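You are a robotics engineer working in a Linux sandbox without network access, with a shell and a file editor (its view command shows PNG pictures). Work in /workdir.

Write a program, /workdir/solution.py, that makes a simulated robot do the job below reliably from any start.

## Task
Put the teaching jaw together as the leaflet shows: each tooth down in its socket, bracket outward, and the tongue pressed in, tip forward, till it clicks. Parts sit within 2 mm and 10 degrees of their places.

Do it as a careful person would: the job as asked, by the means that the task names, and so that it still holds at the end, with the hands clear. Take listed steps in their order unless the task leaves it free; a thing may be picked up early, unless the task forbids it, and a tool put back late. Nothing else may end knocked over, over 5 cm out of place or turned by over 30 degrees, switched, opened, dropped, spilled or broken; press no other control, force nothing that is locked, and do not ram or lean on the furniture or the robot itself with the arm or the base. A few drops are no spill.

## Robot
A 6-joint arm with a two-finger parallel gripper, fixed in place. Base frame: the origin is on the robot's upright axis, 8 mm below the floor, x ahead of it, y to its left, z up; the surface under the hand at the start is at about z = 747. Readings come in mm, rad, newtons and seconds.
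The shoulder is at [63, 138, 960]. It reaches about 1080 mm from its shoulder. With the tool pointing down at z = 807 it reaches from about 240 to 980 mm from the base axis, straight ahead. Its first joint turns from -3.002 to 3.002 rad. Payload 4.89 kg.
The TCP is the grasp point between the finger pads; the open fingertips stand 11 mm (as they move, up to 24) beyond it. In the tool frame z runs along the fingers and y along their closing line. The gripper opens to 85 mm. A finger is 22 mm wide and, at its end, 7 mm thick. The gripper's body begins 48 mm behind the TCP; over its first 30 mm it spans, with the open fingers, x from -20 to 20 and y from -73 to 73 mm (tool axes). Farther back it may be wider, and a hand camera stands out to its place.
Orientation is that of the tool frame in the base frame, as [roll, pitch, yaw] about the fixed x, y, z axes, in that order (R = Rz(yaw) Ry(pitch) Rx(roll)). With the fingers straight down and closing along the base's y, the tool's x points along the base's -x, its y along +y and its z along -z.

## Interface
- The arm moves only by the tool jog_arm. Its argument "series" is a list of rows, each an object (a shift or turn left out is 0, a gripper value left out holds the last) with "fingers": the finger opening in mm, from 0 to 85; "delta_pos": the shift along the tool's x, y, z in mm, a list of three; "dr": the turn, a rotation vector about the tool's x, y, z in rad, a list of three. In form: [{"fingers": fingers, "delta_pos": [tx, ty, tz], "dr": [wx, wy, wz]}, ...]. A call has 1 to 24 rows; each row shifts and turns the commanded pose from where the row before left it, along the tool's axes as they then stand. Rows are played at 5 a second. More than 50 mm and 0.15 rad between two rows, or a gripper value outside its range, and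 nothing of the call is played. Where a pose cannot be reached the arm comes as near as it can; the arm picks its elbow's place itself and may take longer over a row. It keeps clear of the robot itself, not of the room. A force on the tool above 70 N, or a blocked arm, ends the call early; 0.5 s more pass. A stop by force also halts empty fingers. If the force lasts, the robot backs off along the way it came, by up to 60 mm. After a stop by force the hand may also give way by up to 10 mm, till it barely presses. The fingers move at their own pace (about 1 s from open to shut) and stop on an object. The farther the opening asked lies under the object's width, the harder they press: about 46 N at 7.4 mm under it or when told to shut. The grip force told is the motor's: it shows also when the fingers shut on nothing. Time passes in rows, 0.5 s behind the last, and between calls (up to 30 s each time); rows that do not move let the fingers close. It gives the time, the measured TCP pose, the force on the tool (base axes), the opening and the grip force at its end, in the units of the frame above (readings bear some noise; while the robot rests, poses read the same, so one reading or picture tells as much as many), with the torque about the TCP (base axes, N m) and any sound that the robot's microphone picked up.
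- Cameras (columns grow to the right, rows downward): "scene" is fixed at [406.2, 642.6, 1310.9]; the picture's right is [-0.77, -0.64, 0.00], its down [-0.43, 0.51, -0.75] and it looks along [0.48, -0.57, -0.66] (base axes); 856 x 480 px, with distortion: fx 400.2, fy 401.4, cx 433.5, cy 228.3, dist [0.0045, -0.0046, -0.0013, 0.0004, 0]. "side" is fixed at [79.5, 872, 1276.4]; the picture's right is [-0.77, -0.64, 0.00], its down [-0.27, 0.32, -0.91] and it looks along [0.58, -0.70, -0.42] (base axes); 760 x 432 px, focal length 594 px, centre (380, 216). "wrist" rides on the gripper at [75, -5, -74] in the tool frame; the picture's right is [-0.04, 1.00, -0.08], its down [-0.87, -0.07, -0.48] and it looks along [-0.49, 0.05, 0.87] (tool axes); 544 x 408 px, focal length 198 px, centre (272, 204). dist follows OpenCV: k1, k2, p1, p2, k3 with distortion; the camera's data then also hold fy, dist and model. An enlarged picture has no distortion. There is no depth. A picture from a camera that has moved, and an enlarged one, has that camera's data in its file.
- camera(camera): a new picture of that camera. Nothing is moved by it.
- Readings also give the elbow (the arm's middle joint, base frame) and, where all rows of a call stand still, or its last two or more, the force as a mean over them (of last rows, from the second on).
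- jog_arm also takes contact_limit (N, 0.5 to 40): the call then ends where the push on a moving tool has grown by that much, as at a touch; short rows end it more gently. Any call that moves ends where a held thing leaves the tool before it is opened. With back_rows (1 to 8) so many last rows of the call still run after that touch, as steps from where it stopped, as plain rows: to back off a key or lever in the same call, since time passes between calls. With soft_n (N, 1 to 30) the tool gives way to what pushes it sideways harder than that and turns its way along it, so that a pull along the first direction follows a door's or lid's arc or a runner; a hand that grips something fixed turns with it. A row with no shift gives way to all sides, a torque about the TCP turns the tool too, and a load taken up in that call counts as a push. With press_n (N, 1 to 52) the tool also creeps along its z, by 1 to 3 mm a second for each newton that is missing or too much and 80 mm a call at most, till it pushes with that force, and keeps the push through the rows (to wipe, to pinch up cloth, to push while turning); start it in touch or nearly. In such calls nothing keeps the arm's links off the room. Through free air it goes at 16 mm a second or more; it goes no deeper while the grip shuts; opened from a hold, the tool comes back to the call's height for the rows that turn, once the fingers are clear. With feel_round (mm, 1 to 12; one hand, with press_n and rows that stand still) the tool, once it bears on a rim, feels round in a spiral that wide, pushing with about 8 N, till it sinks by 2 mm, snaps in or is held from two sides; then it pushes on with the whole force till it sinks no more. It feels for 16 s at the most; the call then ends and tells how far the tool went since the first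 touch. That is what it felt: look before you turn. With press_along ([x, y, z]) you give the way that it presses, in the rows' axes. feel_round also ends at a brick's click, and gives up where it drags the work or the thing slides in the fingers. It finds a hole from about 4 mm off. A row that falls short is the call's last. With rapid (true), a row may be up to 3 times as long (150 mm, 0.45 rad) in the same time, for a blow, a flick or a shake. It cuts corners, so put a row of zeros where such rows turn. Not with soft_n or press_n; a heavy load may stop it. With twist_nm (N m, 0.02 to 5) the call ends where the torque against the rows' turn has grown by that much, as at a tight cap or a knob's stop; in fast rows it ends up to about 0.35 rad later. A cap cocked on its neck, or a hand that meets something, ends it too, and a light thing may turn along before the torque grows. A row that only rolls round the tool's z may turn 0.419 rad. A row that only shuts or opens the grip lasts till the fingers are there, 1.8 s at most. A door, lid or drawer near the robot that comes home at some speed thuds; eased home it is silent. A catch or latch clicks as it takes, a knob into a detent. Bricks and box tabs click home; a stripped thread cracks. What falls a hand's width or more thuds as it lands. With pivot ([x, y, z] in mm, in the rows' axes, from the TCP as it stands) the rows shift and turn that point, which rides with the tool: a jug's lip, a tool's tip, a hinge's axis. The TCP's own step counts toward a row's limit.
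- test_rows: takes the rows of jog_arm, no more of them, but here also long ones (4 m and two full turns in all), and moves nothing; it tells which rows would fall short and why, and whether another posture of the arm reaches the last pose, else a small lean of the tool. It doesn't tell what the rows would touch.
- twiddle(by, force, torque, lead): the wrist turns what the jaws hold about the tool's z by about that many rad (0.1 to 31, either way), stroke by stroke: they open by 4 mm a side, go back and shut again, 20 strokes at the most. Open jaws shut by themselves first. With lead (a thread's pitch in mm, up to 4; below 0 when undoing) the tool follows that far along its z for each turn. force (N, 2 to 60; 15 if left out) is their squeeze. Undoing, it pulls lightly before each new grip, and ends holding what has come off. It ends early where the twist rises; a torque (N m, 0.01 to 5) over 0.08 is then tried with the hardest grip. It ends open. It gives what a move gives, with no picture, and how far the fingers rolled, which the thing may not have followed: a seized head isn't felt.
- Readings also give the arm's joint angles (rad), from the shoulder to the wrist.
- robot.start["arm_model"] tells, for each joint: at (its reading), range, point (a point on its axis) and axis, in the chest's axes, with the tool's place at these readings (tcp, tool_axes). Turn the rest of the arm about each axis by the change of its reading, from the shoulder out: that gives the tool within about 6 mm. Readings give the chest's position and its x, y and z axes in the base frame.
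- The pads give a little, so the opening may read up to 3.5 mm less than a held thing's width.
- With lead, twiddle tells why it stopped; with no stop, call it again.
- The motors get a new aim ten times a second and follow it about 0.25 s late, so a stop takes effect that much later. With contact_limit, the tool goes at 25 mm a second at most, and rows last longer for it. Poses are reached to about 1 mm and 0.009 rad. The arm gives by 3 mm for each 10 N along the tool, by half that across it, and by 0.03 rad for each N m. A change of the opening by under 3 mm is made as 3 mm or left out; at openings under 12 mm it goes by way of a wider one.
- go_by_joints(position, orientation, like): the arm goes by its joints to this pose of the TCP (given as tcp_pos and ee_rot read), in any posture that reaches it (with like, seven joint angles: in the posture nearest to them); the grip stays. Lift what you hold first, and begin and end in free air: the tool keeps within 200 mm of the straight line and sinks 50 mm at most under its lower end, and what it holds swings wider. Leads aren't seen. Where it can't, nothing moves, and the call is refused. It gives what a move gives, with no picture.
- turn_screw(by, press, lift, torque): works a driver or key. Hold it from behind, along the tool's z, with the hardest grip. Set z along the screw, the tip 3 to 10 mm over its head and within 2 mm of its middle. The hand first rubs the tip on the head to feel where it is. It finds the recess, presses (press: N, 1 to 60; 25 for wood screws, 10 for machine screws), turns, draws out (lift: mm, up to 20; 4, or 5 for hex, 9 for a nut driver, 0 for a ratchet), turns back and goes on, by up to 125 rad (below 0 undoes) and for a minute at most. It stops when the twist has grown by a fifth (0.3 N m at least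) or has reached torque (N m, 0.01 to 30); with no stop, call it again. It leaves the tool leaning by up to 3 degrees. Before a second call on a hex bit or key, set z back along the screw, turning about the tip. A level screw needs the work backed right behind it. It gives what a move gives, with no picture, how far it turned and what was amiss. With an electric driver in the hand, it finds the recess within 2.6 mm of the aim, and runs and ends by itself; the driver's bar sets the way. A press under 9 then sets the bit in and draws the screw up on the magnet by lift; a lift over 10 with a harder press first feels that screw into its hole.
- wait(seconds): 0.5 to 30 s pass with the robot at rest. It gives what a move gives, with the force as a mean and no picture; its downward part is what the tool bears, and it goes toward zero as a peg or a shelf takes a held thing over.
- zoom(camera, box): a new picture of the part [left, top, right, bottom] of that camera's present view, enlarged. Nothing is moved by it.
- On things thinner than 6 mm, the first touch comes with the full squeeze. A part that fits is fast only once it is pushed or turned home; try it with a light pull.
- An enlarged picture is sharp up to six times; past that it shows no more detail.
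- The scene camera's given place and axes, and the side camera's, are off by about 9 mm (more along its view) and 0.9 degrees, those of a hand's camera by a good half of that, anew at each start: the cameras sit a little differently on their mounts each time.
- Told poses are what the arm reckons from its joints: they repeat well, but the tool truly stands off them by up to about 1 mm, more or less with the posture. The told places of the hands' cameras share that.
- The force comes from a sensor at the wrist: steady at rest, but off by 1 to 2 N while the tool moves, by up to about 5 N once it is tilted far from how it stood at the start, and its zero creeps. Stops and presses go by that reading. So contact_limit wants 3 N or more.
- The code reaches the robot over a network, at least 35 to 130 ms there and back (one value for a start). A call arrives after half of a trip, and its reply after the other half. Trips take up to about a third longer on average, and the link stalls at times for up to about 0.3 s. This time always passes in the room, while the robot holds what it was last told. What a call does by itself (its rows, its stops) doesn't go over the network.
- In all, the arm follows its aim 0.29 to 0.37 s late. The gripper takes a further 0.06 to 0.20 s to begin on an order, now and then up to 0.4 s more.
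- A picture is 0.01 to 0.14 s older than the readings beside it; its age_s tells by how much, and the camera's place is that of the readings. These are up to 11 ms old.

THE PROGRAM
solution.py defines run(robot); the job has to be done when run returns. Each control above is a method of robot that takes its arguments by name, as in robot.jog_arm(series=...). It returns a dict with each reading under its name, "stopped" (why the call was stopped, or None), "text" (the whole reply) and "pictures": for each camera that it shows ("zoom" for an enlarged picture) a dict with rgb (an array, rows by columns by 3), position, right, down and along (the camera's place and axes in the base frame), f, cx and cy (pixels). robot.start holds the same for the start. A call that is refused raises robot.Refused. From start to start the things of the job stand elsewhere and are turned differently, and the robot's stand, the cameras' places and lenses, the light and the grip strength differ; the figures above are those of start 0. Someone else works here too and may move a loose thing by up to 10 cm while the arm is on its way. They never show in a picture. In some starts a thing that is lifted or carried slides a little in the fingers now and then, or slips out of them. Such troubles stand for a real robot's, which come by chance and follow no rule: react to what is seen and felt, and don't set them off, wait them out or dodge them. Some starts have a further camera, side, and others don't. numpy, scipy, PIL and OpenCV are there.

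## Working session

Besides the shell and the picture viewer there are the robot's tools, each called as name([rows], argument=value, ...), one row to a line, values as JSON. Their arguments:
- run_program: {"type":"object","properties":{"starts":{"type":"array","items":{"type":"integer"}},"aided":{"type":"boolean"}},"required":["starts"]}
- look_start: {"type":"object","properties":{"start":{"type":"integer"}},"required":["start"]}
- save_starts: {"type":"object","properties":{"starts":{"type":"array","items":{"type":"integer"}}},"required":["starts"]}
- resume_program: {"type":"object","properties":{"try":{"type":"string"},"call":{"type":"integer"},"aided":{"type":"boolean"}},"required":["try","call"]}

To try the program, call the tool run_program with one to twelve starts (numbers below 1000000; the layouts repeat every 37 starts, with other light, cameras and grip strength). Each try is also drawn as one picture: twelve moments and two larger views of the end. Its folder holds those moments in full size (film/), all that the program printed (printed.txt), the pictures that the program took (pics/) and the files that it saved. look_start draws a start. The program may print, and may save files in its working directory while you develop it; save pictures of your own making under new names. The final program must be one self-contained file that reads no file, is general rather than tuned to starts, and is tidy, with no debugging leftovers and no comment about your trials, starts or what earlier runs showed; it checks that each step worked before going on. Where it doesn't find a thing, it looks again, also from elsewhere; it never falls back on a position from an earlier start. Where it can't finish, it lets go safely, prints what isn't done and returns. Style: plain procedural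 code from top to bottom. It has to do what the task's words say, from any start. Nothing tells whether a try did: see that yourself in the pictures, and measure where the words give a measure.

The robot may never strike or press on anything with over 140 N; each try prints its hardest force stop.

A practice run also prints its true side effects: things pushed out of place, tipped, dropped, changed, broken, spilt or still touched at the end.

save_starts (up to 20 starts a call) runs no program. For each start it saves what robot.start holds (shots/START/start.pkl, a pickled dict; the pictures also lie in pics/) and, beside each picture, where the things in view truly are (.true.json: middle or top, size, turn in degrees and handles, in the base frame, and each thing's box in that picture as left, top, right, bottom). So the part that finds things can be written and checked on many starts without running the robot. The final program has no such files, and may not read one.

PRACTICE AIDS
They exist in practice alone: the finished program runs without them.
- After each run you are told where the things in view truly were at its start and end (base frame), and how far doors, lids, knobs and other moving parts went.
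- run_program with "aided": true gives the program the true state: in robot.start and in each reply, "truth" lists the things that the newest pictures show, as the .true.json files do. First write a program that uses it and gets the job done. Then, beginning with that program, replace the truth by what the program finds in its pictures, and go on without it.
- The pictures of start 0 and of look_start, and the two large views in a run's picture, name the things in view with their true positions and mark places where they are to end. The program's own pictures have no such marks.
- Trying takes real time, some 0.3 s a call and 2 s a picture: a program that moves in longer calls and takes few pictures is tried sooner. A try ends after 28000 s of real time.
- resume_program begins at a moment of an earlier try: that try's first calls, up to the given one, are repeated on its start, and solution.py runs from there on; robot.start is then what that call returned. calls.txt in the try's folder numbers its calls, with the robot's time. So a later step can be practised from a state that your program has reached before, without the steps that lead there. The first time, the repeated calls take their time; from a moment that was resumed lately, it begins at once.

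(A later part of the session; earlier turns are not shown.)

```bash
cd /workdir && cat src/p7_fit.py src/p8_plan.py
```

```text
# ---------------------------------------------------------------- measuring parts

def rate_tongue(pic, red, blue):
    """Rates each pixel as tongue, which is more vivid than the gum and may differ in tint."""
    flesh, vivid = ramp(red, 0.2, 0.4), red + 0.52 * pic.light
    pic.tint = np.expm1(blue) / np.expm1(red).clip(0.1) + 0 * vivid
    on_jaw = covered(pic, [gum_hull()]) & (red > 0.3) & np.isfinite(vivid)
    if on_jaw.any() and not S.held:
        vivid, tint = vivid[on_jaw] - np.percentile(vivid[on_jaw], 35), pic.tint[on_jaw]
        odds = ramp(vivid, 0.05, 0.21)
        if S.tongue_tint is not None:
            odds += 10 * (abs(tint - np.median(tint[vivid <= 0])) - abs(tint - S.tongue_tint))
        flesh[on_jaw] *= ramp(odds, 0.25, 0.75)
    return flesh


def classify(pic):
    """Rates each pixel as crown, root, bracket and tongue."""
    red, blue = np.moveaxis(pic.hue - S.white, -1, 0)
    on_rack = covered(pic, [rack - 0.04 * (rack - rack.mean(0)) for rack in S.racks], 0)
    cool = np.where(on_rack, -0.8, np.subtract(*(S.table_hue - S.white)))
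    ivory = (ramp(red - blue, 0.75 * cool, 0.35 * cool) * ramp(red, -0.3, -0.15)
             * ramp(red + 0.3 * np.minimum(blue, 0), 0.2, 0.1) * ramp(pic.light, 3.5, 3.9))
    yellow = ramp(blue + 0.6 * np.maximum(red, 0), -0.05, -0.12)
    bracket, glow = ramp(blue, 0.3, 0.5) * ramp(red, 0.5, 0.3), pic.light + blue
    blue_rack = (blue - red > 0.55) & (blue > S.rack_blue - 0.15) & np.isfinite(glow)
    if blue_rack.mean() > 0.05:
        bracket *= ramp(blue - S.rack_blue, 0.05, 0.17)
        bracket *= ramp(glow - np.median(glow[blue_rack]), -0.3, -0.1)
    flesh = rate_tongue(pic, red, blue)
    pic.rated = np.dstack([ivory * (1 - yellow), ivory * yellow, bracket, flesh]).astype(np.float32)
    pic.rated[np.isnan(pic.light)] = np.nan
    pic.maps = pic.rated
    pic.shades = np.dstack([pic.light, 1.5 * red, 2.5 * blue]).astype(np.float32)


def blank(pic, parts):
    """Blanks the pixels that these parts, the jaw's foot and the leaflet account for."""
    foot = np.vstack([arch(29, 33, 96, z) for z in (-JAW_HEIGHT, -40)])
    side = np.array([(-2, 204, -2), (-2, 204, 290), (180, 204, 105)])
    stand = apply(S.leaflet.T, np.vstack([side, side * [1, -1, 1]]) * S.leaflet.size)
    known = covered(pic, [bare_skin(part.kind, part.T)[::3] for part in parts], 4)
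    known |= covered(pic, [foot, stand]) & ~covered(pic, [gum_hull()], 0)
    pic.maps = np.where(known[..., None], np.nan, pic.rated)


def sunk(kind, T):
    """Whether a part at this pose has its root in a hole."""
    tip = apply(T, -S.models[kind].depth * UP)
    return T[2, 2] > 0.8 and height_at(S.ground, tip) > max(tip[2] + 8, S.table + 20)


def outlines(pic, kind, T):
    """The colour, corners and corner pixels of each piece of a part, from far to near."""
    pieces = S.models[kind].pieces
    order = [FLESH]
    if kind != "tongue":
        eye = apply(inv(T), camera_of(pic)[:3, 3])
        order = [CROWN] if sunk(kind, T) else [ROOT, CROWN] if eye[2] > 0 else [CROWN, ROOT]
        order.insert(len(order) if eye[1] < pieces[BRACKET][0, 1] + 0.1 * norm(eye) else 0, BRACKET)
    found = []
    for colour in order:
        points = apply(T, pieces[colour])
        pixels = project(pic, points)
        hull = cv2.convexHull(pixels.astype(np.float32), returnPoints=False)[:, 0]
        found.append((colour, points[hull], pixels[hull]))
    return found


def edges(pic, kind, T, reach):
    """Seeks the part's edges within reach of its outline.

    Gives points of the outline, their outward directions, how far out the edge is, and weights.
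    """
    camera = camera_of(pic)
    pixel = ((T[:3, 3] - camera[:3, 3]) @ camera[:3, 2]) / pic.f
    probes = np.zeros((0, 8))
    for colour, points, pixels in outlines(pic, kind, T):
        corners = np.column_stack([points, pixels])
        sides = np.roll(corners, -1, 0) - corners
        lengths, count = norm(sides[:, 3:]), (40, 28, 12, 60)[colour]
        ends, normals = np.cumsum(lengths), unit(sides[:, [4, 3]] * [1, -1])
        at = (np.arange(count) + 0.5) / count * ends[-1]
        i = np.searchsorted(ends, at)
        spots = corners[i] + sides[i] * (1 - (ends[i] - at) / lengths[i])[:, None]
        outside = (probes[:, 3:5] @ normals.T - np.sum(pixels * normals, 1)).max(1) > 0.3 / pixel
        probes = np.vstack([probes[outside], np.c_[spots, normals[i], [colour] * count]])
    points, pixels, normals = probes[:, :3], probes[:, 3:5], probes[:, 5:7]
    step = max(reach / pixel / 12, 0.3)
    rays = pixels[:, None] + step * np.arange(-17, 18)[:, None] * normals[:, None]
    own = sample(pic.maps, rays)[np.arange(len(probes)), :, probes[:, 7].astype(int)]
    runs = np.lib.stride_tricks.sliding_window_view(own, 5, 1).mean(-1)
    inside, outside = runs[:, :25], runs[:, 6:]
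    shades, gap = sample(pic.shades, rays), int(np.clip(round(0.8 / step), 1, 3))
    change = norm(shades[:, 5 + gap:30 + gap] - shades[:, 5 - gap:30 - gap])
    merit = np.nan_to_num(0.6 * (inside - outside) + change / (change + 0.2) * (1 + inside) / 2
                          - 0.12 * np.linspace(-1, 1, 25) ** 2)
    weights = ramp(merit.max(1), 0.1, 0.6) * np.isfinite(own[:, 11:24]).all(1)
    seen = apply(inv(camera), points)
    outward = np.c_[normals, -np.sum(normals * seen[:, :2], 1) / seen[:, 2]] @ camera[:3, :3].T
    return points, outward, (merit.argmax(1) - 12) * step * seen[:, 2] / pic.f, weights


def fit(pics, kind, T, slack=(5, 5, 3, 0.5, 0.5, 0.5), axes=np.eye(3), reaches=(6, 4, 2.5, 1.5, 1)):
    """Moves a part's pose till its outlines lie on the edges in the pictures.

    slack tells how freely it may shift along the axes and turn about them.
    """
    spring = np.kron(np.eye(2), axes.T) / np.array(slack)[:, None]
    spring, total = spring.T @ spring, np.zeros(6)
    for reach in reaches:
        points, outward, off, weights = map(np.concatenate, zip(*[edges(pic, kind, T, reach)
                                                                  for pic in pics]))
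        middle = apply(T, S.models[kind].middle)
        A, change = np.c_[outward, np.cross(points - middle, outward)], np.zeros(6)
        for soft in (0.8, 0.4, 0.25):
            w = weights / (1 + ((off - A @ change) / (soft * reach)) ** 2) / (0.3 * reach) ** 2
            change = np.linalg.solve(A.T @ (A * w[:, None]) + spring, A.T @ (w * off) - spring @ total)
        total += change
        R = rot(change[3:])
        T = pose(R, middle + change[:3] - R @ middle) @ T
    return T


def agreement(pics, kind, T):
    """How well the part's colours at this pose overlap those in the pictures, from 0 to 1."""
    shared, either = 0, 100
    for pic in pics:
        pieces = outlines(pic, kind, T)
        pixels = np.vstack([piece[2] for piece in pieces])
        step = np.ptp(pixels, axis=0).max() / 50
        corner, drawn = pixels.min(0) - 7 * step, np.full((64, 64), 9, np.uint8)
        for colour, _, pixels in pieces:
            fill_hull(drawn, (pixels - corner) / step, colour)
        maps = sample(pic.maps, corner + step * np.mgrid[:64, :64].T)
        near = (cv2.erode(drawn, np.ones((9, 9))) < 9) & np.isfinite(maps[..., 0])
        either += 0.2 * np.sum(drawn[~near] < 9)
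        maps, drawn = maps[near], drawn[near]
        for colour in S.models[kind].pieces:
            weight, fill = (2, 0.7) if colour == BRACKET else (1, 1)
            own = drawn == colour
            shared += weight * maps[own, colour].sum()
            either += weight * (fill * own.sum() + maps[~own, colour].sum())
    return shared / either


def presence(pic, part):
    blank(pic, other_than(part))
    return agreement([pic], part.kind, part.T)


def rests(kind, T):
    """1 for a pose that bears on the table, a rack or the jaw; less if it floats or sinks."""
    points = bare_skin(kind, T)
    return 1 - 0.2 * ramp(abs((points[:, 2] - height_at(S.ground, points)).min()), 2, 10)


def bulk(pics, spot, colours, radius):
    """The middle and volume of the lump near the spot that has these colours in all pictures."""
    span = np.linspace(-2.5, 2.5, 31) * radius
    cells = spot + grid(span, span, span).reshape(31, 31, 31, 3)
    seen = np.array([sample(pic.maps, project(pic, cells))[..., colours].sum(-1) for pic in pics])
    solid = np.nan_to_num(seen, nan=0.5).min(0) * np.nan_to_num(seen).max(0)
    solid *= cells[..., 2] > height_at(S.ground, cells)
    nearness = np.exp(-(norm(cells - spot) / (2.5 * radius)) ** 2)
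    middle = cells.reshape(-1, 3)[(gaussian_filter(solid, 2) * nearness).argmax()]
    for _ in range(3):
        weights = (solid + 1e-6) * (norm(cells - middle) < radius)
        middle = np.tensordot(weights, cells, 3) / weights.sum()
    return middle, weights.sum() * (span[1] - span[0]) ** 3


def best_fit(pics, kind, middle, turns, count):
    """The part fitted from those turns about its middle that suit the pictures best."""
    Ts = sorted((pose(R, middle - R @ S.models[kind].middle) for R in turns),
                key=lambda T: -agreement(pics, kind, T))
    Ts = [fit(pics, kind, T) for T in Ts[:count]]
    parts = [Record(kind=kind, T=T, seat=None,
                    score=agreement(pics, kind, T) * rests(kind, T)) for T in Ts]
    return max(parts, key=lambda part: part.score)


def identify(pics, spot, kinds):
    """Which of these kinds of part is at the spot, and how it lies; None if none is."""
    tongue = kinds == ["tongue"]
    whole, volume = bulk(pics, spot, [FLESH], 50) if tongue else bulk(pics, spot, [CROWN, ROOT], 20)
    if volume < 500:
        return None
    crown, axes = whole, [UP]
    if not tongue:
        crown, (root, volume) = bulk(pics, whole, [CROWN], 20)[0], bulk(pics, whole, [ROOT], 18)
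        axes += [unit(crown - root)] * int(volume > 150)
    rolls = rot_z(np.arange(12) * np.pi / 6)
    tried = []
    for middle, axes in ((crown, axes), (whole, unit(grid(*[[-1, 0.01, 1]] * 3)))):
        turns = np.vstack([swing(UP, axis) @ rolls for axis in axes])
        found = sorted((best_fit(pics, kind, middle, turns, 1 + min(len(axes), 6))
                        for kind in kinds), key=lambda part: -part.score)
        tried += found + [best_fit(pics, part.kind, middle_of(part), part.T[:3, :3] @ rolls, 3)
                          for part in found[:2]]
        best = max(tried, key=lambda part: part.score)
        if best.score > (0.88 if tongue else 0.7):
            break
    return best if best.score > max(0.66 - 0.04 * S.surveys, 0.52) else None


def close_looks(spot, others, sides, half):
    hiding = height_map(others)
    pics = [look(spot, half, side, hiding=hiding) for side in sides]
    for pic in pics:
        classify(pic)
        blank(pic, others)
    return pics


def unexplained(pics, colours, least):
    """Places of patches in these colours, at least that many square mm, that no known part explains."""
    spots = []
    for pic in pics:
        blank(pic, S.parts)
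        mask = (np.nan_to_num(pic.maps[..., colours]).sum(-1) > 0.5).astype(np.uint8)
        mask = cv2.morphologyEx(mask, cv2.MORPH_OPEN, np.ones((5, 5)))
        mask[[0, -1]], mask[:, [0, -1]] = 1, 1
        cv2.floodFill(mask, None, (0, 0), 0)
        _, _, stats, middles = cv2.connectedComponentsWithStats(mask)
        depths = np.arange(100, 900, 2)
        for area, pixel in zip(stats[1:, 4], middles[1:]):
            ray = apply(camera_of(pic), np.outer(depths, [*(pixel - pic.centre) / pic.f, 1]))
            hit = np.argmax(ray[:, 2] < height_at(S.ground, ray) + 12)
            area = area * (depths[hit] / pic.f) ** 2
            if hit and least < area < 40 * least and 300 < norm(ray[hit, :2] - S.shoulder[:2]) < 1150:
                spots.append((area, ray[hit]))
    return [spot for _, spot in sorted(spots, key=lambda found: (found[0] < 4 * least, found[1][1]))]


def lack(kind):
    """How many more parts of this kind the jaw takes than are known."""
    return sum(seat.kind == kind for seat in SEATS) - sum(part.kind == kind for part in S.parts)


def measure(spot, kinds):
    """Takes a close look round the spot and notes the part that is there."""
    sides = [UP + 0.65 * flat(heading(spot) + turn + 0.5 * np.sin(2.4 * (S.surveys - 1)))
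             for turn in (-1.1, np.pi, 1.1)]
    part = identify(close_looks(spot, S.parts, sides, S.models[kinds[0]].view + 3), spot, kinds)
    if part and all(norm(middle_of(part) - middle_of(other)) > 10 for other in S.parts):
        S.parts.append(part)
        if lack(part.kind) < 0:
            S.parts = other_than(min(loose(part.kind), key=lambda other: other.score))
        return part
    return None


def survey():
    """Looks over the table, each time from other places, and measures the parts not known yet."""
    askew = min(S.surveys, 1) * flat(2.4 * S.surveys)
    S.surveys += 1
    around = [(-140, 330), (150, 330), (150, 20), (-140, 20), (-140, -290), (150, -290)]
    pics = [look(np.r_[S.jaw[:2, 3] + offset, S.table] + 40 * askew, 215, UP + 0.3 * askew, 430)
            for offset in around]
    fit_leaflet(S.fronts + pics, S.leaflet.fit + grid(*[np.arange(-18, 19, 3)] * 3, [-8, 0, 8]))
    S.table_hue = np.median([typical_hue(pic) for pic in pics], 0)
    map_racks(pics)
    if S.white is None:
        learn_colours(pics)
    S.ground = height_map([])
    for pic in pics:
        classify(pic)
    for part in loose():
        if max(presence(pic, part) for pic in pics) < 0.35:
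            S.parts = other_than(part)
    for kinds, colours, least in ((["tongue"], [FLESH], 900), (list(KIT)[:-1], [CROWN, ROOT], 60)):
        visited = [np.zeros(3)]
        while any(map(lack, kinds)) and len(visited) < 30:
            spots = [spot for spot in unexplained(pics, colours, least)
                     if norm(np.array(visited) - spot).min() > 20]
            if not spots:
                break
            visited.append(spots[0])
            measure(spots[0], kinds)


# ---------------------------------------------------------------- planning

REGRASP_COST = 8.0
RAKING_REACH = 1054.0  # how far out the fingers still get behind a lying part with ease
GYRATION = 22.0  # how far from its middle a lying part bears on the table


def pinch(points, firm):
    """The width, its middle and a cost for each set of points, given from the fingertips.

    Only the first `firm` points, those of the crown, give a good hold.
    """
    beyond = np.maximum(abs(points[..., 0]) - 11, abs(points[..., 2] + 18) - 18)
    sides = np.array([points[..., 1], -points[..., 1]])
    inner, held, outer = (np.where(beyond < margin, sides, -99) for margin in (-3.5, -0.5, 2.5))
    ends = held.max(-1)
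    width = ends.sum(0)
    touch = np.exp((held - ends[..., None]).clip(-9, 0) / 0.4)
    spots = np.einsum("snp,npk->snk", touch / touch.sum(-1, keepdims=True), points[..., ::2])
    skew = norm(spots[0] - spots[1]) / np.maximum(width, 1)
    wedge, brink = (outer.max(-1).sum(0) - width) / 6, (width - inner.max(-1).sum(0)) / 6
    holds = (skew < 0.45) & (wedge < 0.4) & (brink < 1) & (width > 9) & (width < 76)
    cost = (20 * skew ** 2 + 10 * wedge + 6 * np.minimum(brink, 0.6)
            + 25 * ramp(width - held[..., :firm].max(-1).sum(0), 0, 2))
    return width, (ends[0] - ends[1]) / 2, np.where(holds, cost, np.inf)


def grasps(part):
    """Tool poses with a level closing line that hold the part, its widths there, and costs."""
    skin, crown = bare_skin(part.kind, part.T), apply(part.T, S.models[part.kind].crown)
    foot = np.r_[middle_of(part)[:2], crown[:, 2].min()]
    upright = abs(part.T[2, 2]) > 0.7
    along = heading(part.T[:, 1 if upright or part.kind == "tongue" else 2])
    pitch, lift, aside = grid(np.linspace(-1.14, 1.14, 13), [1.3, 2.5, 5, 8, 12, 16],
                              [-30, -22, -14, -7, -3, 0, 3, 7, 14, 22, 30]).T
    found = []
    for yaw in along + np.arange(18) * np.pi / 18:
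        R = rot_z(yaw) @ rot_y(pitch) @ DOWN
        tips = (foot + np.outer(aside - 7 * np.sin(pitch), flat(yaw))
                + np.outer(lift + 9.7 * abs(np.sin(pitch)), UP))
        width, middle, cost = pinch((skin - tips[:, None]) @ R, len(crown))
        x, y, z = abs(R[0, :, 1] @ part.T[:3, :3])
        cost += 3 * np.arccos(min(max(x, y), 1)) + 0.5 * x + 1.5 * pitch ** 2 + 0.06 * abs(aside)
        cost += 12 * ramp(z, 0.42, 0.7) * (part.kind != "tongue")
        Ts = pose(R, tips + middle[:, None] * R[..., 1] - tip_reach(width - 3)[:, None] * R[..., 2])
        good = np.isfinite(cost)
        for flip in (np.eye(4), np.diag([-1, -1, 1, 1])):
            found.append((Ts[good] @ flip, width[good], cost[good]))
    return map(np.concatenate, zip(*found))


def tightness(gap):
    return np.where(gap < 0, np.inf, np.interp(gap, [0, 1, 2, 5], [12, 3, 1, 0]))


def insertions(kind, in_hand, width, room):
    """Where a part may be let go over its seats (seat, height), and the costs for each hold."""
    heights = [0] if kind == "tongue" else S.size * np.array([5, 9, 13, 17, 21])
    options = [(seat, height) for seat in empty_seats(kind) for height in heights]
    costs = []
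    for seat, height in options:
        Ts = moved(seat_pose(seat), height * UP) @ inv(in_hand)
        gap = np.minimum(clearance(room, Ts, width - 1), clearance(room, Ts, width + 6))
        gap[~reachable(moved(Ts, (40 - height) * UP))] = -1
        costs.append(tightness(gap) + 5 * (1 + Ts[:, 2, 2]) + (height / 12) ** 2)
    return options, np.array(costs)


def best_grasp(part):
    """The grasp that has room at the part and, if it can be, at the part's seat too."""
    room = room_map(S.parts)
    Ts, width, cost = grasps(part)
    cost[~reachable(moved(Ts, 15 * UP))] = np.inf
    spares = np.array([5.5, 8, 14])
    tight = np.array([tightness(clearance(room, Ts, width + spare)) for spare in spares])
    cost += tight.min(0) + 3 * ramp((Ts @ S.eye)[:, 2, 3] - S.table, 70, 30)
    for T in S.failed:
        cost += 4 * ramp(norm(Ts[:, :3, 3] - T[:3, 3]), 12, 0) * (Ts[:, :3, 1] @ T[:3, 1]) ** 8
    order = np.argsort(cost)[:np.isfinite(cost).sum()]
    best = None
    for batch in (order[i:i + 200] for i in range(0, len(order), 200)):
        if best and cost[batch[0]] > best.cost:
            break
        onward = insertions(part.kind, inv(Ts[batch]) @ part.T, width[batch], room)[1].min(0)
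        total = cost[batch] + np.minimum(onward, REGRASP_COST * (1 + S.regrasps))
        i = batch[total.argmin()]
        if not best or total.min() < best.cost:
            best = Record(T=Ts[i], width=width[i], cost=total.min(), risk=cost[i],
                          opening=width[i] + spares[tight[:, i].argmin()])
    return best


def touches(point):
    """Tool poses that set the shut fingers' lowest edge level on the point, and their costs."""
    yaw, lean, roll = grid(joints_for(pose(DOWN, [point]))[0, 0] + np.arange(24) * np.pi / 12,
                           [0, 0.15, 0.3, 0.4, 0.5, 0.56, 0.62, *np.arange(0.66, 0.95, 0.02)],
                           np.arange(4) * np.pi / 2).T
    R = rot_z(yaw) @ rot_y(lean) @ rot_z(roll) @ DOWN
    edge = tip_reach(0) * UP - np.sign(R[:, 2].round(3)) * [10, 7, 0]
    Ts = pose(R, point - np.einsum("nij,nj->ni", R, edge))
    good = reachable(Ts) & reachable(moved(Ts, 12 * UP))
    return Ts[good], (10 * lean + 0.1 * abs(joints_for(Ts)[:, 5]))[good]


def finger_ends(Ts):
    return apply(Ts, grid([-11, -4, 4, 11], [-8, -3, 3, 8], tip_reach(0) - np.array([0, 4, 9])))


def pushes(aim, room, heights):
    """Ways for the shut fingers to go through the aim, from beside the lump that is there."""
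    found, (poses, effort) = [], touches(aim)
    for way in map(flat, np.arange(0, 6.2, 0.26) if len(poses) else []):
        cost = 0.2 * effort + 2 * abs(way @ poses[:, :3, :2]).min(1)
        Ts, cost = poses[np.argsort(cost)[:150]], np.sort(cost)[:150]
        tips, backs = finger_ends(Ts) + 2 * UP, np.arange(50, 0, -1)
        hits = [(height_at(heights, tips - back * way) > tips[..., 2]).any(1) for back in backs]
        Ts = moved(Ts, -np.outer(backs[np.argmax(hits, 0)] + 1.5, way))
        Ts, cost = Ts[np.any(hits, 0)], cost[np.any(hits, 0)]
        for length in (0, 12, 18, 26, 40, 62):
            tight = tightness(clearance(room, moved(Ts, length * way), 0))
            Ts, cost = Ts[np.isfinite(tight)], (cost + 0.2 * tight)[np.isfinite(tight)]
            if length and len(cost):
                found.append(Record(T=Ts[cost.argmin()], shift=length * way, cost=cost.min()))
    return found


def slides(skin, heights, ways, astray):
    """How a lying part moves under each push, if the fingers pass that far to the side."""
    steps = np.array([way.shift / 40 for way in ways])
    tips = finger_ends(moved(np.array([way.T for way in ways]), astray * np.cross(UP, unit(steps))))
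    centre, motions = skin.mean(0), np.tile(np.eye(4), (len(ways), 1, 1))
    slopes = np.dstack(np.gradient(gaussian_filter(1.0 * (heights > 0), 4)) + (0 * heights,))
    for k in range(40):
        local = apply(inv(motions), tips + k * steps[:, None])
        inside = height_at(heights, local) > local[..., 2] + 3
        contact = np.average(local, 1, np.dstack([inside + 1e-6] * 3))
        step, normal = np.einsum("ni,nij->nj", steps, motions[:, :3, :3]), unit(slopes[cells_of(contact)])
        lever = np.cross(UP, contact - centre) / GYRATION
        force = unit(0.4 * normal + unit(step))
        torque = np.sum(lever * force, 1)
        give = np.sum(normal * (force + torque[:, None] * lever), 1).clip(0.5)
        amount = inside.any(1) * np.sum(normal * step, 1).clip(0) / give
        R = rot_z(amount * torque / GYRATION)
        motions = motions @ pose(R, centre + amount[:, None] * force - R @ centre)
    return motions


def best_push(part):
    """The push that brings a lying part nearest to where it can be grasped; None if none does."""
    room, skin = room_map(other_than(part)), bare_skin(part.kind, part.T)
    heights = np.where(height_map([part]) > S.ground, height_map([part]), 0)
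    foot, axis = np.r_[skin.mean(0)[:2], skin[:, 2].min()], flat(heading(part.T[:, 2]))
    ways = [way for along, height in grid([0, 7, -8, 14, 21, -18], [3, 7, 10])
            for way in pushes(foot + along * axis + height * UP, room, heights)]
    if not ways:
        return None
    Ts, width, cost = grasps(part)
    good = np.argsort(cost)[:900:5]
    level = ((skin[:, 2] - S.table) // 2 + 1).astype(int).clip(0, len(room) - 1)

    def trouble(motion):
        gaps = room[(level, *cells_of(apply(motion, skin)))] / 2
        risks = cost[good] + tightness(clearance(room, motion @ Ts[good], width[good] + 8))
        beyond = norm((apply(motion, foot) - S.shoulder)[:2]) - RAKING_REACH
        return (-4 * np.log(np.exp(-risks / 4).sum() + 0.05) + 100 * np.mean(gaps == 0)
                + 12 * ramp(gaps.min(), 32, 0) + 0.8 * max(beyond, 0))

    havens = np.array([shift for shift in grid(*[np.arange(-120, 121, 15)] * 2, [0])
                       if trouble(moved(np.eye(4), shift)) < 2] + [(S.shoulder - foot) * [1, 1, 0]])
    for astray in (-2.5, 2.5):
        for way, motion in zip(ways, slides(skin, heights, ways, astray)):
            shift = apply(motion, foot) - foot
            way.cost += (trouble(motion) + 0.2 * max(norm(havens - shift).min(), 10)
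                         + 4 * ramp(norm(shift), 8, 0))
    return min(ways, key=lambda way: way.cost)


def free_place():
    """A place on the bare table near the jaw, well within reach."""
    centre = S.corner + [*np.divide(MAP_SHAPE, 2), 0]
    pic = look(centre - 130 * flat(heading(centre)), 200, UP, 400)
    bare = (norm(cv2.blur(pic.hue, (5, 5)) - S.table_hue) < 0.15) & np.isfinite(pic.light)
    bare = (from_above([pic], [bare], 0)[0] > 0.5) & (height_map(other_than(S.held)) == 0)
    space = cv2.distanceTransform(bare.astype(np.uint8), cv2.DIST_L2, 5)
    spots = centre + grid(np.arange(-240, 60, 5), np.arange(-250, 251, 5), [0])
    merit = (np.minimum(space[cells_of(spots)], 95) - 0.05 * norm(spots - centre)
             - 0.3 * np.maximum(abs(norm((spots - S.shoulder)[:, :2]) - 570) - 90, 0))
    return spots[merit.argmax()]


def resting_pose(part):
    """A tool pose that sets the held part on the table, ready for a better grasp."""
    spot = free_place()
    yaw, pitch = grid(np.arange(0, 6.2, 0.2), np.linspace(-1.14, 1.14, 25)).T
    Ts = pose(rot_z(yaw) @ rot_y(pitch) @ DOWN, spot)
    skin = apply(Ts @ S.in_hand, S.models[part.kind].skin[::5])
    fingers = arm_balls(Ts, S.opening)[0][:, :len(FINGER), 2].min(1)
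    Ts = moved(Ts, spot - np.c_[skin.mean(1)[:, :2], np.minimum(skin[..., 2].min(1), fingers - 1)])
    axis = (Ts @ S.in_hand)[:, :3, 2]
    cost = tightness(clearance(room_map(other_than(part)), Ts, S.opening + 12)) + pitch ** 2
    cost += 3 * ramp((Ts @ S.eye)[:, 2, 3] - S.table, 70, 30)
    if part.kind == "tongue":
        cost += 10 * np.arccos(axis[:, 2].clip(-1, 1))
    else:
        cost += 10 * abs(axis[:, 2] - 0.14) + 2 * abs(axis @ flat(heading(spot)))
    if not np.isfinite(cost.min()):
        raise Setback("there is no place to lay a part down")
    return Ts[cost.argmin()]
```

```bash
cd /workdir && cat src/p9_do.py src/p10_run.py src/hooks.py src/devtail.py rp.py m6.py
```

```text
# ---------------------------------------------------------------- handling the parts

def lower(T, step=4):
    """Goes to the pose, stopping at a touch; tells how much too high the hand ends."""
    glide(T, step, contact_limit=7)
    return S.tool[2, 3] - T[2, 3]


def holding():
    return S.held is not None and S.opening > S.squeeze + 2.5


def let_go():
    S.held = None
    set_fingers(S.opening + 8)
    glide(raised(S.tool, 40), 8)


def glance(part):
    pic = photo(middle_of(part), S.models[part.kind].view)
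    classify(pic)
    return pic


def offset(kind, T, place):
    """How far a part at T is shifted and turned from a place."""
    middle = S.models[kind].middle
    return apply(T, middle) - apply(place, middle), norm(turn_of(T[:3, :3] @ place[:3, :3].T))


def pick(part, grasp):
    """Takes the part and lifts it."""
    S.failed.append(grasp.T)
    hover = raised(grasp.T, max(S.table + 110 - grasp.T[2, 3], 45))
    travel(hover, grasp.opening)
    pic = glance(part)
    blank(pic, other_than(part))
    seen = fit([pic], part.kind, part.T, (2, 2, 0.1, 0.01, 0.01, 0.05))
    shift, turn = offset(part.kind, seen, part.T)
    if agreement([pic], part.kind, seen) < 0.5 or norm(shift) > 2.5 or turn > 0.15:
        S.parts = other_than(part)
        again = measure(middle_of(part), [part.kind])
        if not again or norm(middle_of(again) - middle_of(part)) > 2:
            return False
        part, shift = again, middle_of(again) - middle_of(part)
        travel(hover, grasp.opening)
    if part.kind == "tongue" and S.tongue_tint is None:
        S.tongue_tint = np.nanmedian(pic.tint[covered(pic, [bare_skin(part.kind, part.T)], 0)])
    T = moved(grasp.T, shift * [0.5, 0.5, 0])
    if lower(raised(T, 35), 5) > 4 or lower(T) > 2.5:
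        raise Setback(f"the hand met something on its way to the {part.kind}")
    S.squeeze = max(grasp.width - 10, 0)
    set_fingers(S.squeeze)
    S.held, S.in_hand = part, inv(grasp.T) @ part.T
    glide(raised(S.tool, 36), 5)
    if not holding():
        raise Setback(f"the fingers missed the {part.kind}")
    S.failed.pop()
    return True


def root_overlap(pic, kind, T):
    """How well the root at this pose overlaps what has its colour, from 0 to 1."""
    pieces, shown = S.models[kind].pieces, pic.maps[..., ROOT]
    root, crown = (covered(pic, [apply(T, p)], 0) for p in (pieces[ROOT], pieces[CROWN][32:]))
    return np.nansum(shown * (root > crown)) / (np.nansum(np.maximum(shown, root > crown)) + 300)


def check_hold(part):
    """Measures how the part sits in the fingers; tells whether that is much as it was.

    A crown lies in the fingers' shadow, so a tooth is measured by its root.
    """
    pic, model, middle = glance(part), S.models[part.kind], middle_of(part)
    ray = unit(middle - camera_of(pic)[:3, 3])
    aslant = unit(np.cross(ray, S.tool[:3, 1]))
    axes = np.column_stack([ray, np.cross(aslant, ray), aslant])
    if ROOT in model.pieces:
        red, blue = np.moveaxis(pic.hue - S.white, -1, 0)
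        root = ramp(blue, -0.1, -0.2) * ramp(red + blue, 0.4, 0.25) + 0 * pic.light
        pic.maps[..., ROOT], pic.maps[..., CROWN] = root, 1 - root
        around = np.vstack([model.pieces[ROOT] + d for d in grid(*[[-8, 8]] * 3)])
        pic.maps[~covered(pic, [apply(part.T, around)])] = pic.maps[..., BRACKET] = np.nan
    seen = fit([pic], part.kind, part.T, (0.1, 0.2, 0.6, 0.02, 0.02, 0.005), axes)
    for R in rot(np.outer([0, -0.3, 0.3], ray)) if ROOT in model.pieces else []:
        swung = fit([pic], part.kind, pose(R, middle - R @ middle) @ part.T,
                    (0.1, 2, 2, 0.2, 0.02, 0.005), axes)
        if root_overlap(pic, part.kind, swung) > root_overlap(pic, part.kind, seen) + 0.14:
            seen = swung
    shift, turn = offset(part.kind, seen, part.T)
    part.T, S.in_hand = seen, inv(S.tool) @ seen
    return norm(shift) < 2.5 and turn < 0.12


def check_jaw():
    """Makes sure of where the jaw stands; gives a picture of it."""
    pic = look(S.jaw[:3, 3], 115, UP, 230)
    if not fit_jaw([pic], S.jaw, False):
        find_jaw()
        pic = look(S.jaw[:3, 3], 115, UP, 230)
    S.ground = height_map([])
    return pic


def check_seated():
    """Makes sure that no seated part has come out again."""
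    pic = check_jaw()
    classify(pic)
    blank(pic, loose())
    for part in (part for part in S.parts if part.seat is not None):
        core = (bare_skin(part.kind, part.T) + middle_of(part)) / 2
        shown = sample(pic.maps, project(pic, core))[:, list(S.models[part.kind].pieces)].sum(1)
        if np.mean(shown < 0.3) > 0.7:
            S.busy = part
            raise Setback(f"a seated {part.kind} no longer shows")


def jaw_unmoved(seat):
    """Whether the sockets round the seat show where they were, past the held part."""
    pic = photo(seat_pose(seat)[:3, 3], 90)
    pic.light[covered(pic, [apply(S.held.T, S.models[S.held.kind].skin)])] = np.nan
    return match_jaw(pic, S.jaw, 2, 1)[0] > 0.1


def hover_over_seat(part):
    """Holds the part over the seat with most room; gives the seat and the height to let go at."""
    room = room_map(other_than(part))
    for _ in range(4):
        options, costs = insertions(part.kind, S.in_hand[None], S.opening + 1.5, room)
        if not np.isfinite(costs.min()):
            break
        seat, height = options[costs.argmin()]
        travel(raised(seat_pose(seat) @ inv(S.in_hand), 72))
        if check_hold(part):
            return seat, height
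    return None, None


def insert(part):
    """Lowers the held part into a seat of its kind and lets go; gives that seat, or None."""
    depth = S.models[part.kind].depth
    for attempt, sidestep in enumerate((0, 0, 3, -3)):
        seat, height = hover_over_seat(part)
        if seat is not None and (attempt or not jaw_unmoved(seat)):
            check_jaw()
            seat, height = hover_over_seat(part)
        if seat is None:
            break
        T = seat_pose(seat) @ inv(S.in_hand)
        T = moved(T, sidestep * np.cross(T[:3, 1], UP))
        glide(raised(T, 68))
        if lower(moved(T, (depth + 8) * UP), 5) < 3:
            if height + lower(moved(T, height * UP), 2.5) < depth - 4:
                let_go()
                return seat
        glide(raised(S.tool, 40), 8)
    return None


def lay_down(part):
    """Sets the held part on the table and measures how it has come to rest."""
    T = resting_pose(part)
    travel(raised(T, 85))
    if lower(moved(T, 15 * UP), 5) > 3:
        raise Setback("the hand met something over the table")
    lower(T, 2.5)
    let_go()
    S.parts = other_than(part)
    measure(middle_of(part), [part.kind])


def press(part, force):
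    """Pushes on the part's top with shut fingers, till it clicks or up to that force."""
    Ts, cost = touches(apply(part.T, S.models[part.kind].top * UP))
    cost += tightness(clearance(room_map(other_than(part)), Ts, 0))
    if not np.isfinite(cost).any():
        raise Setback(f"there is no room to press on the {part.kind}")
    T = Ts[np.argmin(cost + abs(Ts[:, :3, 0] @ part.T[:3, 0]))]
    travel(raised(T, 25), 0)
    idle = S.force[2]
    if lower(moved(T, 5 * UP), 5) < 3:
        lower(moved(T, -11 * UP), 1.5)
    for _ in range(30):
        if S.clicked or S.force[2] - idle > force or S.tool[2, 3] < T[2, 3] - 10:
            break
        glide(moved(S.tool, -1.5 * UP))
    glide(raised(S.tool, 50), 6)


def push(part, way):
    """Slides a part that cannot be grasped well into the open."""
    travel(raised(way.T, 75), 0)
    if lower(raised(way.T, 25), 5) < 3 and lower(way.T, 2.5) < 6:
        lower(moved(S.tool, way.shift))
    glide(raised(S.tool, 45), 8)
    S.parts = other_than(part)
    measure(middle_of(part) + 0.6 * way.shift, [part.kind])


def inspect(part, seat):
    """Measures a part in or near the seat; tells by how far it misses it."""
    place, model = seat_pose(seat), S.models[part.kind]
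    spot, outward = apply(place, model.middle), -place[:3, 1]
    pics = close_looks(spot, other_than(part), [UP + 0.9 * outward, UP - 0.6 * outward], model.view)
    seen = best_fit(pics, part.kind, spot, place[:3, :3] @ rot_z([0, np.pi]), 2)
    shift, turn = offset(part.kind, seen.T, place)
    part.T = seen.T
    if seen.score < 0.4 or turn > 2.5 * TURN_TOLERANCE:
        return np.inf
    return max(abs(shift[2]), norm(shift) - ARM_ERROR, TOLERANCE * turn / TURN_TOLERANCE)


def settle(part, seat):
    """Checks a part that is in its seat, and presses it home where it needs that."""
    miss = inspect(part, seat)
    if part.kind == "tongue":
        if miss < 6 and not S.clicked:
            press(part, 56)
        home = S.clicked and inspect(part, seat) < 6
    else:
        if TOLERANCE < miss < 12:
            press(part, 12)
            miss = inspect(part, seat)
        home = miss <= TOLERANCE
    if not home:
        raise Setback(f"the {part.kind} did not go home")
    part.seat, part.T = seat, seat_pose(seat)


def seat_under(part):
    """The empty seat in which a loose part already stands, if any."""
    for seat in empty_seats(part.kind):
        shift, turn = offset(part.kind, part.T, seat_pose(seat))
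        if norm(shift) < 5 and turn < 1.5 * TURN_TOLERANCE:
            return seat
    return None


def urgency(part):
    """Parts that have fallen on the jaw come first, then those that need room at the seat."""
    failures = sum(norm(T[:3, 3] - middle_of(part)) < 40 for T in S.failed)
    return failures // 3, norm(middle_of(part) - S.jaw[:3, 3]) > 110, sunk(part.kind, part.T)


def fetch(part):
    """Takes the part, or else pushes it to where that is easier; tells whether it is held."""
    grasp = best_grasp(part)
    if not grasp or grasp.risk > 8 + 2 * S.pushes:
        S.pushes += 1
        S.failed.append(part.T)
        way = None if sunk(part.kind, part.T) else best_push(part)
        if way:
            push(part, way)
            return False
    if not grasp:
        raise Setback(f"the hand cannot get at a loose {part.kind}")
    return pick(part, grasp)


def fill_seat(kind):
    """Brings one part of this kind into its seat, or else a step nearer to that."""
    if not loose(kind):
        raise Setback(f"no loose {kind} was found")
    S.busy = part = min(loose(kind), key=urgency)
    seat = seat_under(part)
    if seat is None or S.tried.count(seat) % 3 == 2:
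        if not fetch(part):
            return
        S.busy = part = S.held
        S.clicked = False
        seat = insert(part)
    if seat is None:
        S.regrasps += 1
        lay_down(part)
    else:
        S.tried.append(seat)
        settle(part, seat)
        S.busy, S.regrasps, S.pushes = None, 0, 0
        check_seated()


def free_hand():
    """Leaves the hand empty and in free air."""
    try:
        note(S.robot.wait(seconds=1))
        if holding():
            lay_down(S.held)
    except Setback:
        if holding():
            lower(moved(S.tool, (S.table - S.tool[2, 3]) * UP), 5)
            let_go()
    S.held = None
    rise(max(-headroom(S.tool[None])[0], 0) + 10)


# ---------------------------------------------------------------- the job

MOST_STEPS, MOST_SETBACKS = 90, 16


def wake(robot):
    """Takes the robot's measures from its first readings."""
    vars(S).update(robot=robot, parts=[], racks=[], held=None, busy=None, leaflet=None,
                   jaw=None, white=None, tongue_tint=None, surveys=0, regrasps=0, pushes=0, failed=[], tried=[], clicked=False,
                   mount=np.eye(4), shoulder=np.zeros(3), size=0.95, table=742.0)
    note(robot.start)
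    joints = np.delete(robot.start["joint angles"], 2)
    S.shoulder = S.tool[:3, 3] - tool_at(joints[None])[0, :3, 3]
    S.lens = robot.camera(camera="wrist")["pictures"]["wrist"]
    S.eye = inv(S.tool) @ told_pose(S.lens)


def take_stock():
    """Finds the jaw and every part that is not known yet."""
    S.parts = other_than(S.busy)
    if S.white is None:
        find_jaw()
        S.models = {kind: model_of(**shape) for kind, shape in KIT.items()}
        S.corner = np.r_[S.jaw[:2, 3] - np.divide(MAP_SHAPE, 2), S.table]
    else:
        check_jaw()
    for _ in range(3):
        survey()
        if not any(map(lack, KIT)):
            break


def run(robot):
    wake(robot)
    in_order, setbacks = False, 0
    for _ in range(MOST_STEPS):
        to_do = [kind for kind in KIT if empty_seats(kind)]
        if not to_do or setbacks > MOST_SETBACKS:
            break
        try:
            if not in_order:
                free_hand()
                take_stock()
            fill_seat(to_do[0])
            in_order = True
        except Setback as setback:
            print(f"Looking again, since {setback}.")
            in_order, setbacks = False, setbacks + 1
    try:
        free_hand()
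    except Setback as setback:
        print(f"The hand could not be drawn back: {setback}.")
    left = [SEATS[seat].kind for seat in empty_seats()]
    print("Not in place: " + ", ".join(left) if left else "The jaw is put together.")
def _wrap(name, after):
    f = globals()[name]
    def g(*a, **k):
        t = time.process_time(); c = Spy.calls; n = len(LOG)
        before = copy.deepcopy(a[0]) if a and isinstance(a[0], Record) and hasattr(a[0], 'kind') else None
        try: r = f(*a, **k)
        except Setback as e:
            dlog('  !', name, 'c%d #%d' % (c, n), str(e)[:150]); raise
        s = after(r, a, before)
        if s: dlog(name, 'c%d #%d' % (c, n), s, '%.1fs' % (time.process_time() - t))
        return r
    globals()[name] = g
def _deg(x): return int(round(np.degrees(x)))
def _lean(T): return _deg(np.arccos(np.clip(-T[2, 2], -1, 1)))
def _off(kind, T, place):
    s, t = offset(kind, T, place); return '%s %ddeg' % (s, _deg(t))
_wrap('best_grasp', lambda r, a, b: '%s %s tilt %d: ' % (b.kind, middle_of(b), 180 - _lean(b.T)) + ('None' if r is None else 'cost %.1f lean %d w %.1f +%.0f y%s z%s at %s' % (r.cost, _lean(r.T), r.width, r.opening - r.width, (inv(b.T) @ r.T)[:3, 1], (inv(b.T) @ r.T)[:3, 2], apply(inv(b.T) @ r.T, tip_reach(r.width) * UP))))
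_wrap('lower', lambda r, a, b: 'short %.1f F%s' % (r, S.force) if abs(r) > 1 else '')
_wrap('insert', lambda r, a, b: 'seat %s lean %d rel %s' % (r, _lean(S.tool), r is not None and _off(b.kind, a[0].T, seat_pose(r))))
_wrap('inspect', lambda r, a, b: 'miss %.1f score %.2f %s | seen %s | seat %s' % (r, _BF[0].score, _off(b.kind, a[0].T, seat_pose(a[1])), true_error(b.kind, a[0].T), true_error(b.kind, seat_pose(a[1]))))
_BF = [None]
_wrap('best_fit', lambda r, a, b: _BF.__setitem__(0, r))
_wrap('press', lambda r, a, b: '%s' % S.clicked)
_wrap('lay_down', lambda r, a, b: 'done')
_wrap('pick', lambda r, a, b: '' if r else 'MOVED')
_wrap('settle', lambda r, a, b: '')
_wrap('survey', lambda r, a, b: 'lack %s racks %d' % ([lack(k) for k in KIT], len(S.racks)))
_JW = [None]
def _jaw(r, a, b):
    old, _JW[0] = _JW[0], S.jaw
    if not r: return 'FAILED'
    if old is not None and (norm(S.jaw[:3, 3] - old[:3, 3]) > 0.7 or abs(heading((inv(old) @ S.jaw)[:, 0])) > 0.008): return 'moved %s %.1fdeg' % (S.jaw[:3, 3] - old[:3, 3], np.degrees(heading((inv(old) @ S.jaw)[:, 0])))
_wrap('fit_jaw', _jaw)

def _tip(kind, T):
    return true_error(kind, T)
_wrap('check_hold', lambda r, a, b: '%s | was %s | now %s | open %.1f' % (_off(b.kind, a[0].T, b.T), true_error(b.kind, b.T), true_error(b.kind, a[0].T), S.opening))
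_wrap('jaw_unmoved', lambda r, a, b: '' if r else 'NO')
_wrap('best_push', lambda r, a, b: 'None' if r is None else 'lean %d shift %s from %s' % (_lean(r.T), r.shift, middle_of(b)))

_rr = _run
def _run(robot):
    try: _rr(robot)
    finally:
        if TRUTH:
            look(S.jaw[:3, 3], 115, UP, 230); j = [t for t in TRUTH if 'jaw' in t['name']][0]; a = np.radians(j['yaw']); out = []
            J = pose(rot_z(a), j['centre']) @ moved(np.eye(4), np.array([0, 1.8, 25.9]) * S.size)
            for s in SEATS:
                sk = S.models[s.kind].skin; T = J @ pose(s.T[:3, :3], S.size * s.T[:3, 3]); c = apply(T, (sk.min(0) + sk.max(0)) / 2)
                t = min([t for t in TRUTH if s.kind in t['name']] or [j], key=lambda t: norm(t['centre'] - c))
                out.append((norm(t['centre'] - c), abs(np.degrees(wrap(heading(T[:, 0]) - np.radians(t['yaw'])))), t['tilt']))
            dlog('FINAL worst mm, yaw, tilt', np.max(out, 0))

_travel = travel
def travel(T, fingers=None):
    a = S.tool
    try: _travel(T, fingers)
    except Setback as e:
        if 'short' in str(e): dlog('  TRAVEL', joints_for(np.array([a, T, S.tool])).round(2).tolist(), len(Spy.last[0]['series']), repr(Spy.last[1][:700]), Spy.last[2])
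        raise


# ======== development hooks
import pickle, time, copy, traceback
np.set_printoptions(precision=1, suppress=True, linewidth=200)
LOG = []; _develop = develop; _run = run; _note = note; TRUTH = []
def snap():
    return copy.deepcopy({k: v for k, v in vars(S).items() if k not in ('robot', 'lens', 'models', 'ground', 'fronts')})
def develop(shot):
    pic = _develop(shot); pic.n = len(LOG)
    LOG.append(dict(S=snap(), shot={k: v for k, v in shot.items() if k != 'rgb'}, who=[f.name for f in traceback.extract_stack()][-7:-1], truth=list(TRUTH), call=Spy.calls))
    return pic
class Spy:
    calls = 0
    def __init__(self, robot): self.r = robot; self.start = robot.start; self.Refused = robot.Refused
    def __getattr__(self, name):
        def call(**kw):
            out = getattr(self.r, name)(**kw); Spy.calls += 1
            Spy.last = (kw, out.get('text'), out.get('joint angles'))
            if out.get('truth'): TRUTH[:] = out['truth']
            return out
        return call
def true_error(kind, T):
    if not TRUTH: return ''
    sk = S.models[kind].skin; c = apply(T, (sk.min(0) + sk.max(0)) / 2)
    t = min([t for t in TRUTH if 'jaw' not in t['name']] or TRUTH, key=lambda t: norm(t['centre'] - c))
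    tilt = np.degrees(np.arccos(T[2, 2].clip(-1, 1)))
    return '%s d%s tilt %d/%d %s' % ('' if kind in t['name'] else 'WRONG ' + t['name'], c - t['centre'], tilt, t['tilt'], 'yaw %d' % np.degrees(wrap(heading(T[:, 0]) - np.radians(t['yaw']))) if t['tilt'] < 25 else '')
_identify = identify
def identify(pics, spot, kinds):
    t = time.process_time(); p = _identify(pics, spot, kinds)
    dlog('  ident #%d' % pics[0].n, spot, p and '%s %.2f %s' % (p.kind, p.score, true_error(p.kind, p.T)), '%.1fs' % (time.process_time() - t))
    LOG[pics[0].n]['ident'] = (spot, kinds, [q.n for q in pics], copy.deepcopy(p))
    return p
DL = []
def dlog(*a): DL.append(' '.join(str(x) for x in a))
#HOOKS
def run(robot):
    t = time.process_time()
    try: _run(Spy(robot))
    except Exception: print(traceback.format_exc()[-900:]); dlog(traceback.format_exc())
    finally:
        pickle.dump(dict(log=LOG, S=snap(), truth=robot.start.get('truth')), open('log.pkl', 'wb'))
        dlog('cpu %.0f pics %d calls %d' % (time.process_time() - t, len(LOG), Spy.calls))
        if robot.start.get('truth') and S.jaw is not None:
            j = robot.start['truth'][0]; dlog('jaw err', apply(S.jaw, np.array([0, -1.8, -25.9]) * S.size) - j['centre'], 'size %.1f' % (S.size * 225 - j['size'][0]), 'table %.1f' % (S.table - j['foot_top_z'][0]), 'lack', [lack(k) for k in KIT])
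        open('dlog.txt', 'w').write('\n'.join(DL) + '\n')
import core,pickle,glob,time,sys,copy
from core import *
from mont import mont
from sh import folder
np.set_printoptions(precision=2,suppress=True,linewidth=190)
class Run:
    def __init__(s,name):
        s.dir=folder(name); d=pickle.load(open(s.dir+'/log.pkl','rb')); s.log=d['log']; s.end=d['S']; s.truth=d['truth']; s.name=name
        s.files=sorted(glob.glob(s.dir+'/pics/*_zoom.png'),key=lambda f:int(f.split('/')[-1].split('_')[0]))[-len(s.log):]
    def state(s,n=None,ground=True):
        vars(S).update(tongue_tint=None,regrasps=0,pushes=0); vars(S).update(copy.deepcopy(s.end if n is None else s.log[n]['S']))
        S.models={k:model_of(**v) for k,v in KIT.items()}
        if ground and hasattr(S,'corner') and S.jaw is not None: S.ground=height_map([])
    def pic(s,n):
        L=s.log[n]; S.tool,S.opening=L['S']['tool'],L['S']['opening']
        rgb=cv2.imread(s.files[n])[:,:,::-1]; p=develop(dict(L['shot'],rgb=rgb)); p.rgb=rgb; p.n=n; return p
def draw(pic,kind=None,T=None,im=None,gain=True):
    if im is None:
        im=pic.rgb[:,:,::-1].copy()
        if gain: im=np.clip(im*(240/max(np.percentile(im,99.5),120)),0,255).astype(np.uint8)
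    if kind:
        for c,_,uv in outlines(pic,kind,T): cv2.polylines(im,[np.round(uv*16).astype(np.int32)],True,[(0,0,255),(255,0,255),(0,255,0),(0,255,255)][c],1,cv2.LINE_AA,4)
    return im
def poly(im,pic,P,c=(0,255,255)): cv2.polylines(im,[np.round(project(pic,P)*16).astype(np.int32)],True,c,1,cv2.LINE_AA,4); return im
def mapim(pic):
    m=pic.maps; im=np.nan_to_num(m[...,:4])@np.array([[255,255,255],[0,200,255],[255,60,0],[60,0,160]]); im[np.isnan(m[...,0])]=(0,70,0); return im.clip(0,255).astype(np.uint8)
def terr(truth,kind,T):
    sk=S.models[kind].skin; c=apply(T,(sk.min(0)+sk.max(0))/2); t=min([t for t in truth if 'jaw' not in t['name']],key=lambda t:norm(t['centre']-c)); return t,c-t['centre']
from rp import *
# replay the first survey's rack finding and all identifications of the first surveys
for name in sys.argv[1:]:
    r=Run(name)
    ns=[n for n,L in enumerate(r.log) if 'survey' in L['who'] and 'measure' not in L['who'] and 'close_looks' not in L['who']]
    r.state(ns[5]); pics=[r.pic(n) for n in ns[:6]]; S.table_hue=np.median([typical_hue(p) for p in pics],0); S.racks=[]; map_racks(pics); learn_colours(pics)
    keep={k:getattr(S,k) for k in ('racks','white','rack_blue','table_hue')}
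    print(name,[(k.mean(0)[:2].round(),norm(k[1]-k[0]).round(),norm(k[2]-k[1]).round()) for k in S.racks],'%.2f'%S.rack_blue)
    out=[]
    for n,L in enumerate(r.log[:ns[6] if len(ns)>6 else 90]):
        if 'ident' in L:
            spot,kinds,idx,old=L['ident']; r.state(idx[-1]); vars(S).update(keep); S.ground=height_map([])
            ps=[r.pic(i) for i in idx]
            for p in ps: classify(p); blank(p,S.parts)
            if height_at(S.ground,spot)>spot[2]: spot=spot+35*UP
            if height_at(S.ground,spot)<S.table+20 : continue
            q=identify(ps,spot,kinds)
            if q:
                t,d=terr(r.truth,q.kind,q.T); out.append('%s%s %.2f(%s) %.1f y%d'%('' if q.kind in t['name'] else 'WRONG ',q.kind[:5],q.score,old and round(old.score,2),norm(d),np.degrees(wrap(heading(q.T[:,0])-np.radians(t['yaw'])))))
            else: out.append('None%s(%s)'%(spot.round(),old and round(old.score,2)))
    print('  ','; '.join(out))
```

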